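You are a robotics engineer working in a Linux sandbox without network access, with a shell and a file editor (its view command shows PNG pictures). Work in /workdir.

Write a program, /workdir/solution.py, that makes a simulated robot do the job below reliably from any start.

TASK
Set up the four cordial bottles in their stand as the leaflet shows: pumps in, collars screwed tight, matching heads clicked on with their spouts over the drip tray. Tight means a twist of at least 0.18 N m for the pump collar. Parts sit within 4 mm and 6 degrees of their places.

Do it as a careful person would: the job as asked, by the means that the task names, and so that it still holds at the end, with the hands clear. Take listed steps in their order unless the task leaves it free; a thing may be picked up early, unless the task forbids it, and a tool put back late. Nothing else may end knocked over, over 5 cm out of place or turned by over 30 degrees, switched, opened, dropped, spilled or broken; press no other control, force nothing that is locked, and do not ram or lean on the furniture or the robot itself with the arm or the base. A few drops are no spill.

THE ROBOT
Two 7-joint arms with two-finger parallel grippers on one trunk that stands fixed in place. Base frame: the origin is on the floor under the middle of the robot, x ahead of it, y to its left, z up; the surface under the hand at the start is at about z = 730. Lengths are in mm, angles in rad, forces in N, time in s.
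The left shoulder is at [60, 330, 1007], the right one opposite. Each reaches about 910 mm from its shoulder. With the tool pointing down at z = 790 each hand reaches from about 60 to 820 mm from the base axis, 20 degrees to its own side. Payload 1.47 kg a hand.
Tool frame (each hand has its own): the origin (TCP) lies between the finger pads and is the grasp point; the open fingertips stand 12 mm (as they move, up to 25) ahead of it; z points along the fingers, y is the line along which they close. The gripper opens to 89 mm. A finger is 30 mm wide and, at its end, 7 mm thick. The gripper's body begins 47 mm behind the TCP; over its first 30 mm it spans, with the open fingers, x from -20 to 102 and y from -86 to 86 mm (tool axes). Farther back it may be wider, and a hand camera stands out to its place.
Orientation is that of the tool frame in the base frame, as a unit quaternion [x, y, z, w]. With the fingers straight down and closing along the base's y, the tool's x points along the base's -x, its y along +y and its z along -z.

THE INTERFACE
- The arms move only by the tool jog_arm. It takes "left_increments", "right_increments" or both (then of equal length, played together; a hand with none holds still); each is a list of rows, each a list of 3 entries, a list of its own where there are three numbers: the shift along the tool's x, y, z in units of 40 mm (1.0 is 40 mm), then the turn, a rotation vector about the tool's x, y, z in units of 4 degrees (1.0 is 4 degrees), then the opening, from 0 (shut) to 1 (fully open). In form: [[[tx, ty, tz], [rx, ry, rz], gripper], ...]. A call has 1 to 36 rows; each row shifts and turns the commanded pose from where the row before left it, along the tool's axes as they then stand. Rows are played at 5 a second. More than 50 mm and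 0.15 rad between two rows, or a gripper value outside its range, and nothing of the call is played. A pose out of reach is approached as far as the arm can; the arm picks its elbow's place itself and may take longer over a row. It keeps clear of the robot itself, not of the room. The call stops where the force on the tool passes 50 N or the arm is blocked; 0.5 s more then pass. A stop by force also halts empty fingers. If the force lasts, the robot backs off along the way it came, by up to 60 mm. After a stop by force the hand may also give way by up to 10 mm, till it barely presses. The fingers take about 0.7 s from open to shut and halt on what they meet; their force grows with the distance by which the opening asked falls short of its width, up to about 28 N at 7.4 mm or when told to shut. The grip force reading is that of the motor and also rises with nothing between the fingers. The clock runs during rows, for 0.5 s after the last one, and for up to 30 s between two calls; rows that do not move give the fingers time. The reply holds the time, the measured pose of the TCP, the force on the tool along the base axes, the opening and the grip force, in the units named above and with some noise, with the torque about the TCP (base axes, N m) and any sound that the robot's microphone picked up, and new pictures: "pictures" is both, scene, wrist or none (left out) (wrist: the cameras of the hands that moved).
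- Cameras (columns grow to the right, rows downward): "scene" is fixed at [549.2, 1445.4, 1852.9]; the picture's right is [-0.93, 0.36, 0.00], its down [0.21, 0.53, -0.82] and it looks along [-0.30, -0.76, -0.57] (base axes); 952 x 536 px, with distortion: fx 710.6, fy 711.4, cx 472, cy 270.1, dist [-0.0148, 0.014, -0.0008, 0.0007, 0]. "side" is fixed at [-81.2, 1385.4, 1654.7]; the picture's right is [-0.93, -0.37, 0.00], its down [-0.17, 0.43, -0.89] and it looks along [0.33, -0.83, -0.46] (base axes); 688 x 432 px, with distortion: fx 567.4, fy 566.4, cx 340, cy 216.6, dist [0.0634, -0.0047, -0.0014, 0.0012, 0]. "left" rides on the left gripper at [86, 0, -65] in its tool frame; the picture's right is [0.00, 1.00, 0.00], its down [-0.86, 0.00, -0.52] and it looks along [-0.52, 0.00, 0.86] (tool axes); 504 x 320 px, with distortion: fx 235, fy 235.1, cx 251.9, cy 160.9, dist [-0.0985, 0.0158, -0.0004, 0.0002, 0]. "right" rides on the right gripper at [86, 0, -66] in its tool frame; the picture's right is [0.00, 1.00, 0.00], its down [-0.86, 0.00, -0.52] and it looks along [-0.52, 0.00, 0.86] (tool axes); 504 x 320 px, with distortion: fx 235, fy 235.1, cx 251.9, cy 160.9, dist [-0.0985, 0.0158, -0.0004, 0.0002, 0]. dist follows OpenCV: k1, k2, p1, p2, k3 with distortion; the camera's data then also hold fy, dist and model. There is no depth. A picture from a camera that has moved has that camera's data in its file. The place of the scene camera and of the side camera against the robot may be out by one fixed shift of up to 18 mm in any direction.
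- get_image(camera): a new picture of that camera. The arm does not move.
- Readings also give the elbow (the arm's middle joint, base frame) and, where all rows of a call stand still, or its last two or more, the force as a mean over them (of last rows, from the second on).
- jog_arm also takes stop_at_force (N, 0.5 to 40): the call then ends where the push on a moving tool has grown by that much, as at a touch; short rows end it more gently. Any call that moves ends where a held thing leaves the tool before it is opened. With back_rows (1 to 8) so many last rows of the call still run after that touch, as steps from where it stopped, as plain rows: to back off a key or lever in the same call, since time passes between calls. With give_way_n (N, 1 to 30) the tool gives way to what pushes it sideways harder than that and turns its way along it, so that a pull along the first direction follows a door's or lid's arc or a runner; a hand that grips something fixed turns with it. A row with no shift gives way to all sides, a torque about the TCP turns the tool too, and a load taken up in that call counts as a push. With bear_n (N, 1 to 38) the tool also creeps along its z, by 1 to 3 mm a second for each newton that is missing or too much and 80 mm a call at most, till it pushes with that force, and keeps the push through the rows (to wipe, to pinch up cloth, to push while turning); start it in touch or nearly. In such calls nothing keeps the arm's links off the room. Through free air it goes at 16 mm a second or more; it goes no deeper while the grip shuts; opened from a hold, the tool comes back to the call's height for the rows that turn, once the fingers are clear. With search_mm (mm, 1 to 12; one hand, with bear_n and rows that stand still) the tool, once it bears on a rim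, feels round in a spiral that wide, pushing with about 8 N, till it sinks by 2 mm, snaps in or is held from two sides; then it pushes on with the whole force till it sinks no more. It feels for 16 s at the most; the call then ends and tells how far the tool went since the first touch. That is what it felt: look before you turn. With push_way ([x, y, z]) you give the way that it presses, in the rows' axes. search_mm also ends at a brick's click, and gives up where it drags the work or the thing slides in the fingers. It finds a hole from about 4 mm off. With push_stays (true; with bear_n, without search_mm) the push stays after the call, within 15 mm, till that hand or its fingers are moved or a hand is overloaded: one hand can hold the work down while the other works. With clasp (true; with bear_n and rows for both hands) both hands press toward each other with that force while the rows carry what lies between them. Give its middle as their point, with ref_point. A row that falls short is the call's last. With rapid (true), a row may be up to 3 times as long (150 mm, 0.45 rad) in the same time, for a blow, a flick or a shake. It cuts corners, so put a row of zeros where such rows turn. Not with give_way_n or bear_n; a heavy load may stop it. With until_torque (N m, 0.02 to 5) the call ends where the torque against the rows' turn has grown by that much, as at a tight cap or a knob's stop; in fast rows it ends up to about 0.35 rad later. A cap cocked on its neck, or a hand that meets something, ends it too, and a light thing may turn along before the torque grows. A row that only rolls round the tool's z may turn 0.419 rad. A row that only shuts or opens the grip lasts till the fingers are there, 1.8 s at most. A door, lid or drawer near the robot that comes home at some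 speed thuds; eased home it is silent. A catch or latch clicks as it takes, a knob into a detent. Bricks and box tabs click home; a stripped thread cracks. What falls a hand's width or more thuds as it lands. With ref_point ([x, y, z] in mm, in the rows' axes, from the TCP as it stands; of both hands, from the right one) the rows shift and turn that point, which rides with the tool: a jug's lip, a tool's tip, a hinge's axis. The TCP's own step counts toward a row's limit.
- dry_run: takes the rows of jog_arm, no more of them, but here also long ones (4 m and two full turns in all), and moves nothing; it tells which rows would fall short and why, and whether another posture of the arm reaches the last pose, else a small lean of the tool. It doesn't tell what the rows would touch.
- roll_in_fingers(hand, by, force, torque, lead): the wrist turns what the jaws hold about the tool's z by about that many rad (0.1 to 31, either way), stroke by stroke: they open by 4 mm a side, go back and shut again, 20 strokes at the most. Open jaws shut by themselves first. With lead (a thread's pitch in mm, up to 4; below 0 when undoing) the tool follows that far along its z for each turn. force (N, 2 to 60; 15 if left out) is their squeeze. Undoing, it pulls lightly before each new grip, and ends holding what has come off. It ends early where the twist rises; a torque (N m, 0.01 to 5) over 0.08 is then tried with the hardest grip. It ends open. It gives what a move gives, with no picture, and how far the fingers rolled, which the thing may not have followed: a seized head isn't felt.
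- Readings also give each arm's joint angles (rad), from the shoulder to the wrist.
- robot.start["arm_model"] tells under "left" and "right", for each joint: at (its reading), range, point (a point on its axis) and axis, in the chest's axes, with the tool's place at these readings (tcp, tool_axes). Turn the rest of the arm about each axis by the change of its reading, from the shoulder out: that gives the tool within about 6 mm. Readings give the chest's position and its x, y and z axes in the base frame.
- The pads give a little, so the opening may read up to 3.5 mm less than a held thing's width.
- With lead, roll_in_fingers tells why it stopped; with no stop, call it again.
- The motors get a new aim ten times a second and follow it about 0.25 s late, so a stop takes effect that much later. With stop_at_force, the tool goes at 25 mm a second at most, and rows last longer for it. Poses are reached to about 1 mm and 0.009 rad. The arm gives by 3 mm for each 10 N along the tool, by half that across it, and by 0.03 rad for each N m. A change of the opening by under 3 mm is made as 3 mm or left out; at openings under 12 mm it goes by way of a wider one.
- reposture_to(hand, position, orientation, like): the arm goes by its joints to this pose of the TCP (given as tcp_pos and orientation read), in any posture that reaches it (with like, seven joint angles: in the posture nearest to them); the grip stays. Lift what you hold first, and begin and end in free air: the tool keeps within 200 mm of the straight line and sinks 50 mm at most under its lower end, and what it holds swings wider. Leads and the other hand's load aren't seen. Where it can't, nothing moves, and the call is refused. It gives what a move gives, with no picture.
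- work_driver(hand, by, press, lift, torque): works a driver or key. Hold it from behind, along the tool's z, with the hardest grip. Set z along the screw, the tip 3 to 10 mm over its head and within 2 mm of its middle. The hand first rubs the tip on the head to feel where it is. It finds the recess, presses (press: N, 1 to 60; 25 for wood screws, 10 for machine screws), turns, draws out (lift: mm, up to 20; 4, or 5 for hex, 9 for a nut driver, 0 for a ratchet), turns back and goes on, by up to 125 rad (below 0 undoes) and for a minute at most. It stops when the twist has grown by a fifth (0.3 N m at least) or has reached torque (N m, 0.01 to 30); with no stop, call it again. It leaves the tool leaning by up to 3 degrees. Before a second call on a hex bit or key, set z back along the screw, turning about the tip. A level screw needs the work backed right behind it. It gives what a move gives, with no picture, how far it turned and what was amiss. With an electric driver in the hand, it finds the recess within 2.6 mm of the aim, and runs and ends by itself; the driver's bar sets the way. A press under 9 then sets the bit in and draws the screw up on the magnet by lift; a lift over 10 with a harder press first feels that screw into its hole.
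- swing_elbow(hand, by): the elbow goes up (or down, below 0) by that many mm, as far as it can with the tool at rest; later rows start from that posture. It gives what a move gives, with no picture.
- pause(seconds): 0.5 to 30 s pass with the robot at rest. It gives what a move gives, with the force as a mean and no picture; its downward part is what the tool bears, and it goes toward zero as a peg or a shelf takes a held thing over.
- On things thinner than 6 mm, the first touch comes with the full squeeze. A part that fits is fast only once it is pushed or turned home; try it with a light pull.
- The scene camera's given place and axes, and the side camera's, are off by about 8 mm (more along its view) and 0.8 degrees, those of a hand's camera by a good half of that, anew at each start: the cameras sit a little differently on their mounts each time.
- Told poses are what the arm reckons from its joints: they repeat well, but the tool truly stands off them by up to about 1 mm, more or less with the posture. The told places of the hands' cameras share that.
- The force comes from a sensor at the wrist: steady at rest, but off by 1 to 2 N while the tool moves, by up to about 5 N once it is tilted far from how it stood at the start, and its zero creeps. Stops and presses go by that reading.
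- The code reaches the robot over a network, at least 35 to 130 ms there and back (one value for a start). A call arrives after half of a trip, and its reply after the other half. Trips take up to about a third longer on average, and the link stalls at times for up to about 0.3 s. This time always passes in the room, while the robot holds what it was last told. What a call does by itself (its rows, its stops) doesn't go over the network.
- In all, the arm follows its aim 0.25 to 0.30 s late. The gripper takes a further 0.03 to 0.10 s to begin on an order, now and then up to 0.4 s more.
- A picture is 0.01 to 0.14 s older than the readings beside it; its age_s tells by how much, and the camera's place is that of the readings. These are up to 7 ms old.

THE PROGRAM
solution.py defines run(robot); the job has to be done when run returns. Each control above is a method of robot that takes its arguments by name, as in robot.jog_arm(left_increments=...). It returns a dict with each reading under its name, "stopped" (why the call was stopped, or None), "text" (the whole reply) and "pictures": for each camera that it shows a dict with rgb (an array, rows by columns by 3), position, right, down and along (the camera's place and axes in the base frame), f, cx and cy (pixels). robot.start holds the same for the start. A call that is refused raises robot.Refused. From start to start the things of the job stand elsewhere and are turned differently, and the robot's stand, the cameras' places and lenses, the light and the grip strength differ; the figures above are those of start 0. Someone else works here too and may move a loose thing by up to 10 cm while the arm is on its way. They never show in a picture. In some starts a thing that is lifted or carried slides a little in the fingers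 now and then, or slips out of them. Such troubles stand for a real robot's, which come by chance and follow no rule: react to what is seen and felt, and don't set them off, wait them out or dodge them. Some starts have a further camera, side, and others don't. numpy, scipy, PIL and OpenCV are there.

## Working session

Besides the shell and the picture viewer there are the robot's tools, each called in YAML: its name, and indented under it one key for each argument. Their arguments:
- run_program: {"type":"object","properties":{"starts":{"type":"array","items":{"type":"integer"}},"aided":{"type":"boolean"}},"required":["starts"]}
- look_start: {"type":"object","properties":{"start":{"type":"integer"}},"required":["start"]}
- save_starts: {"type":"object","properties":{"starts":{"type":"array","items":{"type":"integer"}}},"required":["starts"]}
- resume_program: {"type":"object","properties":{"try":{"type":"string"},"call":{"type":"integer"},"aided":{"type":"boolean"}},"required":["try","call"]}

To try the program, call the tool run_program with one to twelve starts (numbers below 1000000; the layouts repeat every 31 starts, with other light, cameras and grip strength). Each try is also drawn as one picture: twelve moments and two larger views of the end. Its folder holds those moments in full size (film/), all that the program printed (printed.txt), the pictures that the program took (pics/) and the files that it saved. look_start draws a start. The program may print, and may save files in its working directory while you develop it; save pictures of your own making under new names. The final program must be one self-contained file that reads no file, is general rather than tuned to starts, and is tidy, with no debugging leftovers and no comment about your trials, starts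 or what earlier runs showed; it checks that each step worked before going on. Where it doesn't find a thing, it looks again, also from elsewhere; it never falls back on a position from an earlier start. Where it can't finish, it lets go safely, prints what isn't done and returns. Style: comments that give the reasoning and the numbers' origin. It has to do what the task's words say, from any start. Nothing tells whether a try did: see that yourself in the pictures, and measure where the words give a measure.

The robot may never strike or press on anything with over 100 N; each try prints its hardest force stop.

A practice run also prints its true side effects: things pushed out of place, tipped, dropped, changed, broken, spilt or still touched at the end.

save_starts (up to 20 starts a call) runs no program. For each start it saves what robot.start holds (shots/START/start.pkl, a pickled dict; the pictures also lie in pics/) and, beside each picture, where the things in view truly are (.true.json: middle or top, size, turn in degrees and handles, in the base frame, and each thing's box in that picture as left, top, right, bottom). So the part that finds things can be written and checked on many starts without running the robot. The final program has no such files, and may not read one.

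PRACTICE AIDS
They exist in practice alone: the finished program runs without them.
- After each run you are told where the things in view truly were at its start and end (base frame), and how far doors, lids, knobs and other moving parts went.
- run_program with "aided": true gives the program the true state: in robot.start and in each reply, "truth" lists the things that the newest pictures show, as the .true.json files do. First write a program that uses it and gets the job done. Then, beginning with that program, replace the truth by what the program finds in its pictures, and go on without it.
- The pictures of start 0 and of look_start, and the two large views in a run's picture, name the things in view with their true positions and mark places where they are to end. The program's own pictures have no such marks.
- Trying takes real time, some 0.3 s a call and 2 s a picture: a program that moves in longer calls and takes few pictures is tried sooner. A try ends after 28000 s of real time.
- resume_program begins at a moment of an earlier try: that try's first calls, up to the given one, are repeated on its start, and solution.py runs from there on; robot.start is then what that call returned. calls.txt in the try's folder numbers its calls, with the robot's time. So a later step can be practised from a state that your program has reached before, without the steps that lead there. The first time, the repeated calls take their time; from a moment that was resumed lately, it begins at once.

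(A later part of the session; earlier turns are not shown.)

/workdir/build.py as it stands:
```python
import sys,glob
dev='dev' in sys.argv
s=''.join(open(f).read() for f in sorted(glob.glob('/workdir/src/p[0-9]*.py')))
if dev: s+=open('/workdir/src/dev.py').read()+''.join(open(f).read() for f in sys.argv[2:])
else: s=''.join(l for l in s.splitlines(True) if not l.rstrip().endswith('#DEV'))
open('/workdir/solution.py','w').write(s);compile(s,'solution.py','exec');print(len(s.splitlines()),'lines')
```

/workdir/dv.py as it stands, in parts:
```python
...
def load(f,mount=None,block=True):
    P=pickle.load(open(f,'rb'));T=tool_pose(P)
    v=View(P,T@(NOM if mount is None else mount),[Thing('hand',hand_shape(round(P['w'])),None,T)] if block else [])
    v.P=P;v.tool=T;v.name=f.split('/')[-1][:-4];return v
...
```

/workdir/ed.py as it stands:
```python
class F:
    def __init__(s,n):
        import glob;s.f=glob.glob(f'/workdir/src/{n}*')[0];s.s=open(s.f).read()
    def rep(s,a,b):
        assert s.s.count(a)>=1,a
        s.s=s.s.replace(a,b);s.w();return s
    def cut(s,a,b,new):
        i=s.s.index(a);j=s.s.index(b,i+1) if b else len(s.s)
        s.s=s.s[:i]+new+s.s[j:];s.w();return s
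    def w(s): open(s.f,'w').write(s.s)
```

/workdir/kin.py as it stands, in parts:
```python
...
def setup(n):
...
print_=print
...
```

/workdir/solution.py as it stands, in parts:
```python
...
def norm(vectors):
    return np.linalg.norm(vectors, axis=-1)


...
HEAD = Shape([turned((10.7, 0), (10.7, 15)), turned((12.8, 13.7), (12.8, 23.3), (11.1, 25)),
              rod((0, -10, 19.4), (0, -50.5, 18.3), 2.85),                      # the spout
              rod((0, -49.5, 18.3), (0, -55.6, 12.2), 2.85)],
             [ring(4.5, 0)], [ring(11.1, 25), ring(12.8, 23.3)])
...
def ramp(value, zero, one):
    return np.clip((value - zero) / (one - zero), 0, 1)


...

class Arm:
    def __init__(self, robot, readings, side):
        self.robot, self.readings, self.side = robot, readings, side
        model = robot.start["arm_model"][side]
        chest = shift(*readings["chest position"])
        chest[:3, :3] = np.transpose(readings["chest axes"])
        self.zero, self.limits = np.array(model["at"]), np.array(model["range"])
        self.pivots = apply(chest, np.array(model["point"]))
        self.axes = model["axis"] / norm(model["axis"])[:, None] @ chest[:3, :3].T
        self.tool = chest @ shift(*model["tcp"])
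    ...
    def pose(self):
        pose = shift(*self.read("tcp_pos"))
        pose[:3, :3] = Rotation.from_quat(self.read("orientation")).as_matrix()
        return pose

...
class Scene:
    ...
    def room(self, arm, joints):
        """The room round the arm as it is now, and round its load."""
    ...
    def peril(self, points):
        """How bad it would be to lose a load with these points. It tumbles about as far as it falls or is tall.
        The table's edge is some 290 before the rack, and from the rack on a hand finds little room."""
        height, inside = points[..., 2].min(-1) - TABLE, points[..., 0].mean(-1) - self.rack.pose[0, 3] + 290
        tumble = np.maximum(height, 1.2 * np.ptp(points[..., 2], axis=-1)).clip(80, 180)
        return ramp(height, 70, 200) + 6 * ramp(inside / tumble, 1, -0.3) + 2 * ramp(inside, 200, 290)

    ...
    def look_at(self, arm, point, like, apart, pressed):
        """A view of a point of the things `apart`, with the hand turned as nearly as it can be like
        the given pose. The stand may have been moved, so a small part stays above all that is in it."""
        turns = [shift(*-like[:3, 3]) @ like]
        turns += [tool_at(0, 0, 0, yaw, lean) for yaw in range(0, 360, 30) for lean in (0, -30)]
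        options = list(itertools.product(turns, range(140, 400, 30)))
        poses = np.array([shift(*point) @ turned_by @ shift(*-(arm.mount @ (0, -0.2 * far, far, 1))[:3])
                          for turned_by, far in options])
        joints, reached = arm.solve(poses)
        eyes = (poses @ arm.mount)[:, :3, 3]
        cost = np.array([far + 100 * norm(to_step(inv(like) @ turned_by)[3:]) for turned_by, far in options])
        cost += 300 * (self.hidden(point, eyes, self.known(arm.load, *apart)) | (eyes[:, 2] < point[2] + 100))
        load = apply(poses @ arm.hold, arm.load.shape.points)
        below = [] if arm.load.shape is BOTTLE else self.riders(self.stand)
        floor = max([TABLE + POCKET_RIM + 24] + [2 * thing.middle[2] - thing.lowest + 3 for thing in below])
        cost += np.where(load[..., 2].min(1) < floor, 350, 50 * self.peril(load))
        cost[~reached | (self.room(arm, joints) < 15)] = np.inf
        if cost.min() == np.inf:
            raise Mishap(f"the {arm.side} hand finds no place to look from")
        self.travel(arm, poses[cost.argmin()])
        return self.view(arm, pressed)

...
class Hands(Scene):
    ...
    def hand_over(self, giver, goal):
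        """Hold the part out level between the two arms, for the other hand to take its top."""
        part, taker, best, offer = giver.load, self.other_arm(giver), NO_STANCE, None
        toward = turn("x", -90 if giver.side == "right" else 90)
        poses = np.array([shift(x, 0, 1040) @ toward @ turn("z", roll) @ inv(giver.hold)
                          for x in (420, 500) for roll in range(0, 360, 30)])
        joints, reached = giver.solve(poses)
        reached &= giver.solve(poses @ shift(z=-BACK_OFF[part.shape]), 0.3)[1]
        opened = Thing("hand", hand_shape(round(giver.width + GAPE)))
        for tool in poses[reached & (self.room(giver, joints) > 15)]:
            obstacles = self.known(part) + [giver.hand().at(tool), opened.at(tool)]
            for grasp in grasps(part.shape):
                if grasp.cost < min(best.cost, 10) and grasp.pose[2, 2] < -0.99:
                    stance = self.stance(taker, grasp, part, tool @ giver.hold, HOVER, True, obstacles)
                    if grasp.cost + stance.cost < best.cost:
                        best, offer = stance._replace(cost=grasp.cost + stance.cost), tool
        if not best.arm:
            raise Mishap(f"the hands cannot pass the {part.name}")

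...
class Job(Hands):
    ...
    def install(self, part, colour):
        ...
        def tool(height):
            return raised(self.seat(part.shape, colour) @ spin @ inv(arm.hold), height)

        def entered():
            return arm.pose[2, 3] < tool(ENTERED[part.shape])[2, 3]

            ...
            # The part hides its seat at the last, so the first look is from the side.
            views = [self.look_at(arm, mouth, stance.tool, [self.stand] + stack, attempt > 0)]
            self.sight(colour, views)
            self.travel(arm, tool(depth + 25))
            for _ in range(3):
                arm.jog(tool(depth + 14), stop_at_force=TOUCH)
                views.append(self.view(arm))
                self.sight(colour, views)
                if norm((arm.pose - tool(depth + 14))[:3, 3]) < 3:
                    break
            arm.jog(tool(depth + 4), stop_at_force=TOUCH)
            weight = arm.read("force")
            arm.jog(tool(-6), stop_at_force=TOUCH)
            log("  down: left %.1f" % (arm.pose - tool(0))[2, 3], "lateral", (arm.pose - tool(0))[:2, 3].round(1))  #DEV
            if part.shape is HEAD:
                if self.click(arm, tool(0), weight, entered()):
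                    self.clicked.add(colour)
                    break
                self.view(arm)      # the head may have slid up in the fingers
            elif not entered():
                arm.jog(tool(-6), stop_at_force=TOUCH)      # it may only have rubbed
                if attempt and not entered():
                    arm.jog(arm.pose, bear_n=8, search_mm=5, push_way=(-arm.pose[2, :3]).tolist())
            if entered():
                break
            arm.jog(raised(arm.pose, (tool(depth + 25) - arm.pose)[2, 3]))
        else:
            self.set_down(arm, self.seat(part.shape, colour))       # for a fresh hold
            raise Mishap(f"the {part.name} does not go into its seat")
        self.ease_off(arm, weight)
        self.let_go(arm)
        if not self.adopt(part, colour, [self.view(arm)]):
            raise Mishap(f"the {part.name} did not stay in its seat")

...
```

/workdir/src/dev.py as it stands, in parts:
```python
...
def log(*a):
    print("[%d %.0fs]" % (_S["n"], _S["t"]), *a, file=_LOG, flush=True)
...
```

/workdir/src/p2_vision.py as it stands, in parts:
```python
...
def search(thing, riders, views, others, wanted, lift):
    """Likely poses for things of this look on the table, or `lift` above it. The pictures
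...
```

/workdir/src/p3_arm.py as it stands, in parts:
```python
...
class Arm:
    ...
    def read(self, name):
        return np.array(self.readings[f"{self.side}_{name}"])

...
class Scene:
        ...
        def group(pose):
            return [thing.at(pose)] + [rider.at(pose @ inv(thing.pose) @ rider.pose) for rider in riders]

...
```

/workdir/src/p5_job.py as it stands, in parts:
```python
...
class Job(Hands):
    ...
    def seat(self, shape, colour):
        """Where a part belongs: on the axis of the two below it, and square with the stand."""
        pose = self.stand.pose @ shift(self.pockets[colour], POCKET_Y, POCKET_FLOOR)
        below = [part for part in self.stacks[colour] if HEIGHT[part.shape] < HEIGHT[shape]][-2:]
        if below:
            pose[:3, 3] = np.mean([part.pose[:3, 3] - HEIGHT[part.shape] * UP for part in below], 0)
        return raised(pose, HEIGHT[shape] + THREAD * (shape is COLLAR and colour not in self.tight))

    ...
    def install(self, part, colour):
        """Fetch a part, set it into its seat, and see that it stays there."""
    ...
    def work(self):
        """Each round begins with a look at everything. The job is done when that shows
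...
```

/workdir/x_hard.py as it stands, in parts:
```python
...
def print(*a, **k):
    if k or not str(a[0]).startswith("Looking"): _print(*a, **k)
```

```bash
cd /workdir
python3 - <<'E'
import glob,re,collections,numpy as np
D=collections.defaultdict(list)
for f in sorted(glob.glob('runs/0[2-4]*/log.txt')):
    kind=None;prev=[]
    for l in open(f):
        if 'INSTALL' in l: kind=re.search('(bottle|pump|collar|head)',l).group(1)
        if 'down: left' in l:
            m=re.search(r'left (\S+) lateral \[\s*(\S+)\s+(\S+?)\s*\]',l);F=[float(re.search(r' F \[([^]]*)\]',p).group(1).split()[2]) for p in prev[-2:]]
            P=[np.array(re.search(r' \((\S+) (\S+) (\S+) y',p).groups(),float) for p in prev[-2:]];lat=np.array(m.groups()[1:],float)
            D[kind].append((float(m.group(1)),np.hypot(*lat),'stopped' in prev[-1],F[1]-F[0],np.hypot(*(lat+(P[0]-P[1])[:2])),f[5:-8]+l[:5]))
        if ']      . ' in l: prev.append(l)
for k,v in D.items():
    a=np.array([x[:5] for x in v]);q=[0,1,5,50,95,99,100]
    print(k,len(a),'left',np.percentile(a[:,0],q).round(1),'lat',np.percentile(a[:,1],[50,99,100]).round(1),'lat before',np.percentile(a[:,4],[50,99,100]).round(1),'unstopped',int((a[:,2]==0).sum()))
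    print('   ',[(x[0],bool(x[2]),round(x[3],1),x[5]) for x in sorted(v)[:5]]);print('   uns',[(x[0],round(x[3],1),x[5]) for x in sorted(v) if not x[2]][:6])
E
```

```text
Traceback (most recent call last):
  File "<stdin>", line 6, in <module>
AttributeError: 'NoneType' object has no attribute 'group'
```

```bash
cd /workdir && python3 - <<'E'
import glob,re,collections,numpy as np
D=collections.defaultdict(list)
for f in sorted(glob.glob('runs/0[1-4]*/log.txt')):
    if int(f[5:8])<16: continue
    kind=None;prev=[]
    for l in open(f):
      try:
        if 'INSTALL' in l: kind=re.search('(bottle|pump|collar|head)',l).group(1)
        if 'down: left' in l:
            m=re.search(r'left (\S+) lateral \[\s*(\S+)\s+(\S+?)\s*\]',l);F=[float(re.search(r' F \[([^]]*)\]',p).group(1).split()[2]) for p in prev[-2:]]
            P=[np.array(re.search(r' \((\S+) (\S+) (\S+) y',p).groups(),float) for p in prev[-2:]];lat=np.array(m.groups()[1:],float)
            D[kind].append((float(m.group(1)),np.hypot(*lat),'stopped' in prev[-1],F[1]-F[0],np.hypot(*(lat+(P[0]-P[1])[:2])),f[5:-8]+l[:5]))
        if ']      . ' in l: prev.append(l)
      except AttributeError: pass
for k,v in D.items():
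    a=np.array([x[:5] for x in v]);q=[0,1,5,50,95,99,100]
    print(k,len(a),'left',np.percentile(a[:,0],q).round(1),'lat',np.percentile(a[:,1],[50,99,100]).round(1),'lat before',np.percentile(a[:,4],[50,99,100]).round(1),'unstopped',int((a[:,2]==0).sum()))
    print('   ',[(x[0],bool(x[2]),round(x[3],1),x[5]) for x in sorted(v)[:4]]);print('   uns',[(x[0],round(x[3],1),x[5]) for x in sorted(v) if not x[2]][:5])
E
```

```text
bottle 487 left [-2.2 -1.5 -0.9  0.2  3.2 39.8 55. ] lat [0.6 1.8 5.8] lat before [0.5 1.3 5.7] unstopped 3
    [(-2.2, True, 1.0, '019_start97[69 1'), (-2.0, False, 5.4, '019_start97[115 '), (-1.7, True, 0.6, '019_start97[46 1'), (-1.6, True, 0.9, '028_start203[93 2')]
   uns [(-2.0, 5.4, '019_start97[115 '), (-1.3, 4.8, '025_start238[156 '), (-1.1, 5.2, '025_start203[88 2')]
pump 423 left [ -7.1  -2.4  -0.6   0.    2.6 124.6 142.7] lat [0.8 1.7 1.9] lat before [0.5 1.3 1.9] unstopped 22
    [(-7.1, False, 0.0, '029_start35[339 '), (-5.4, False, 0.1, '028_start238[225 '), (-2.7, False, 3.6, '029_start32[215 '), (-2.6, False, 5.1, '030_start46[289 ')]
   uns [(-7.1, 0.0, '029_start35[339 '), (-5.4, 0.1, '028_start238[225 '), (-2.7, 3.6, '029_start32[215 '), (-2.6, 5.1, '030_start46[289 '), (-2.4, 4.0, '020_start143[152 ')]
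collar 405 left [-2.9 -2.1 -0.5  0.3 12.6 28.2 42.9] lat [0.6 1.5 1.7] lat before [0.4 1.1 1.4] unstopped 5
    [(-2.9, False, 3.3, '025_start239[263 '), (-2.7, False, 3.1, '028_start239[294 '), (-2.5, False, 5.6, '028_start239[351 '), (-2.5, False, 4.9, '024_start239[462 ')]
   uns [(-2.9, 3.3, '025_start239[263 '), (-2.7, 3.1, '028_start239[294 '), (-2.5, 5.6, '028_start239[351 '), (-2.5, 4.9, '024_start239[462 '), (-0.1, 5.4, '023_start215[300 ')]
head 336 left [-6.8 -5.9  4.2  8.2 10.6 13.3 14.3] lat [0.6 1.4 1.7] lat before [0.5 1.3 1.4] unstopped 8
    [(-6.8, False, 0.1, '021_start175[762 '), (-6.2, False, -0.1, '021_start175[1050'), (-6.2, False, -0.2, '021_start175[858 '), (-5.9, False, 0.2, '021_start175[810 ')]
   uns [(-6.8, 0.1, '021_start175[762 '), (-6.2, -0.1, '021_start175[1050'), (-6.2, -0.2, '021_start175[858 '), (-5.9, 0.2, '021_start175[810 '), (-5.8, 0.3, '021_start175[1002')]
```

```bash
cd /workdir && cat > t56.py <<'E'
import sys;A=sys.argv[1:];sys.argv=sys.argv[:1]
exec(open('/workdir/kin.py').read().split("if __name__=='__main__':\n  for")[0])
for n in map(int,A):
    OUT=[];J,R=setup(n);W=[];f=R.jog_arm
    def jog(f=f,**k):
        r=f(**k);a=J.arms['right_increments' in k];j=r[a.side+'_joint angles']
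        if 'stop_at_force' in k and abs(j[5])<0.25: W.append('%s(%.2f,%.2f)'%(a.load.name.split()[-1][0] if a.load else '-',j[5],j[1]))
        return r
    R.jog_arm=jog
    try: J.work()
    except Mishap as e: OUT.append('CRASH %s'%e)
    print_(n,R.n,[o for o in OUT if ':' not in o],W[:4],flush=True)
E
time (timeout 560 python3 t56.py 0 2 3 6 9 10 13 14 > /tmp/a.txt 2>&1 & timeout 560 python3 t56.py 16 17 21 22 26 28 29 5 > /tmp/b.txt 2>&1; wait); cat /tmp/a.txt /tmp/b.txt | cut -c1-200
```

```text
0 385 [] []
2 487 ['MISHAP no yellow head is to be seen', 'MISHAP no yellow head is to be seen', 'MISHAP no yellow head is to be seen', 'MISHAP no yellow head is to be seen', 'MISHAP no yellow head is to be seen'
3 466 ['slide', 'set_down', 'hand_over'] ['-(0.14,0.00)', '-(0.03,0.11)']
6 430 ['slide'] []
9 395 [] ['h(0.02,0.15)', 'h(0.00,0.17)', 'h(-0.02,0.21)']
10 466 ['slide', 'set_down', 'slide'] ['-(0.06,0.42)', '-(0.06,0.51)', 'c(0.14,0.36)', 'c(0.13,0.38)']
13 482 ['MISHAP no yellow head is to be seen', 'MISHAP no yellow head is to be seen', 'MISHAP no yellow head is to be seen', 'MISHAP no yellow head is to be seen', 'MISHAP no yellow head is to be seen
16 410 [] []
17 421 ['slide'] ['-(0.23,0.43)', 'c(0.25,0.02)', 'c(0.24,0.04)', 'c(0.21,0.15)']
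21 422 ['slide'] []
22 434 ['hand_over'] ['-(0.12,-0.06)', '-(-0.00,0.07)', 'c(0.25,0.01)', 'c(0.24,0.03)']
26 415 ['hand_over'] []
28 410 [] ['-(0.21,0.18)', '-(0.21,0.07)', '-(0.12,0.16)']
29 461 ['slide', 'set_down', 'slide'] []
real	9m20.010s
user	18m26.720s
sys	0m2.895s
```

```bash
cd /workdir && diff -rq src src_bak_042; python3 - <<'E'
from ed import F
F('p3').rep('''class Arm:
    def __init__(self, robot, readings, side):''','''def unsteady(joints):
    """From 0 to 1. With the wrist straight, two of its joints turn about one line and the arm can sway."""
    return ramp(abs(joints[..., 5]), 0.35, 0.15)


class Arm:
    def __init__(self, robot, readings, side):''').rep('''        cost += np.where(load[..., 2].min(1) < floor, 350, 50 * self.peril(load))
''','''        cost += np.where(load[..., 2].min(1) < floor, 350, 50 * self.peril(load)) + 150 * unsteady(joints)
''')
F('p4').rep('''        cost = (12 - room) ** 2 / 6 + 0.3 * abs(joints[:, 0, 6]) \\
''','''        cost = (12 - room) ** 2 / 6 + 0.3 * abs(joints[:, 0, 6]) + 12 * unsteady(joints).max(1) \\
''').rep('''        for tool in poses[reached & (self.room(giver, joints) > 15)]:
''','''        for tool in poses[reached & (self.room(giver, joints) > 15) & (unsteady(joints) < 1)]:
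''')
F('p5').rep('''                if norm((arm.pose - tool(depth + 14))[:3, 3]) < 3:
                    break
''','''                if norm((arm.pose - tool(depth + 14))[:3, 3]) < 3:
                    break
            else:
                continue        # it has not come to rest over its seat
''').rep('''            if entered():
                break
            arm.jog(raised''','''            # Seats are met within 3 mm of their height. A part that meets none is looked at once more.
            unseated = part.shape is not HEAD and arm.pose[2, 3] < tool(-4)[2, 3]
            if entered() and (attempt or not unseated):
                break
            arm.jog(raised''')
E
python3 build.py; awk 'length>118' solution.py; sed -i 's/\[o for o in OUT if .:. not in o\]/[o for o in OUT if ":" not in o or int(o.split(":")[1][1:])>14][:12]/' t56.py
time (timeout 500 python3 t56.py 3 9 10 > /tmp/a.txt 2>&1 & timeout 500 python3 t56.py 17 22 28 > /tmp/b.txt 2>&1; wait); cat /tmp/a.txt /tmp/b.txt | cut -c1-200
```

```text
1982 lines
3 465 ['P:r15', 'slide', 'C:r18', 'tH:r35', 'set_down', 'gH:r66', 'hand_over'] []
9 400 ['rB:l16', 'C:l15', 'gH:r24'] []
10 469 ['slide', 'P:r15', 'P:r15', 'C:r17', 'C:r16', 'C:r19', 'set_down', 'slide'] []
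17 418 ['slide', 'P:r15', 'P:r15', 'C:r16', 'C:r20'] []
22 425 ['P:l15', 'C:r15', 'C:r20', 'gH:r66', 'hand_over'] []
28 410 ['C:l16', 'C:r18'] []
real	4m0.286s
user	7m43.594s
sys	0m1.601s
```

```bash
cd /workdir && python3 build.py && wc -l solution.py && cp -r src src_bak_051 && cp solution.py solution_051.py && grep -n "DEV" solution.py | head; python3 -c "import solution; print('ok')"
```

```text
1982 lines
1982 solution.py
ok
```

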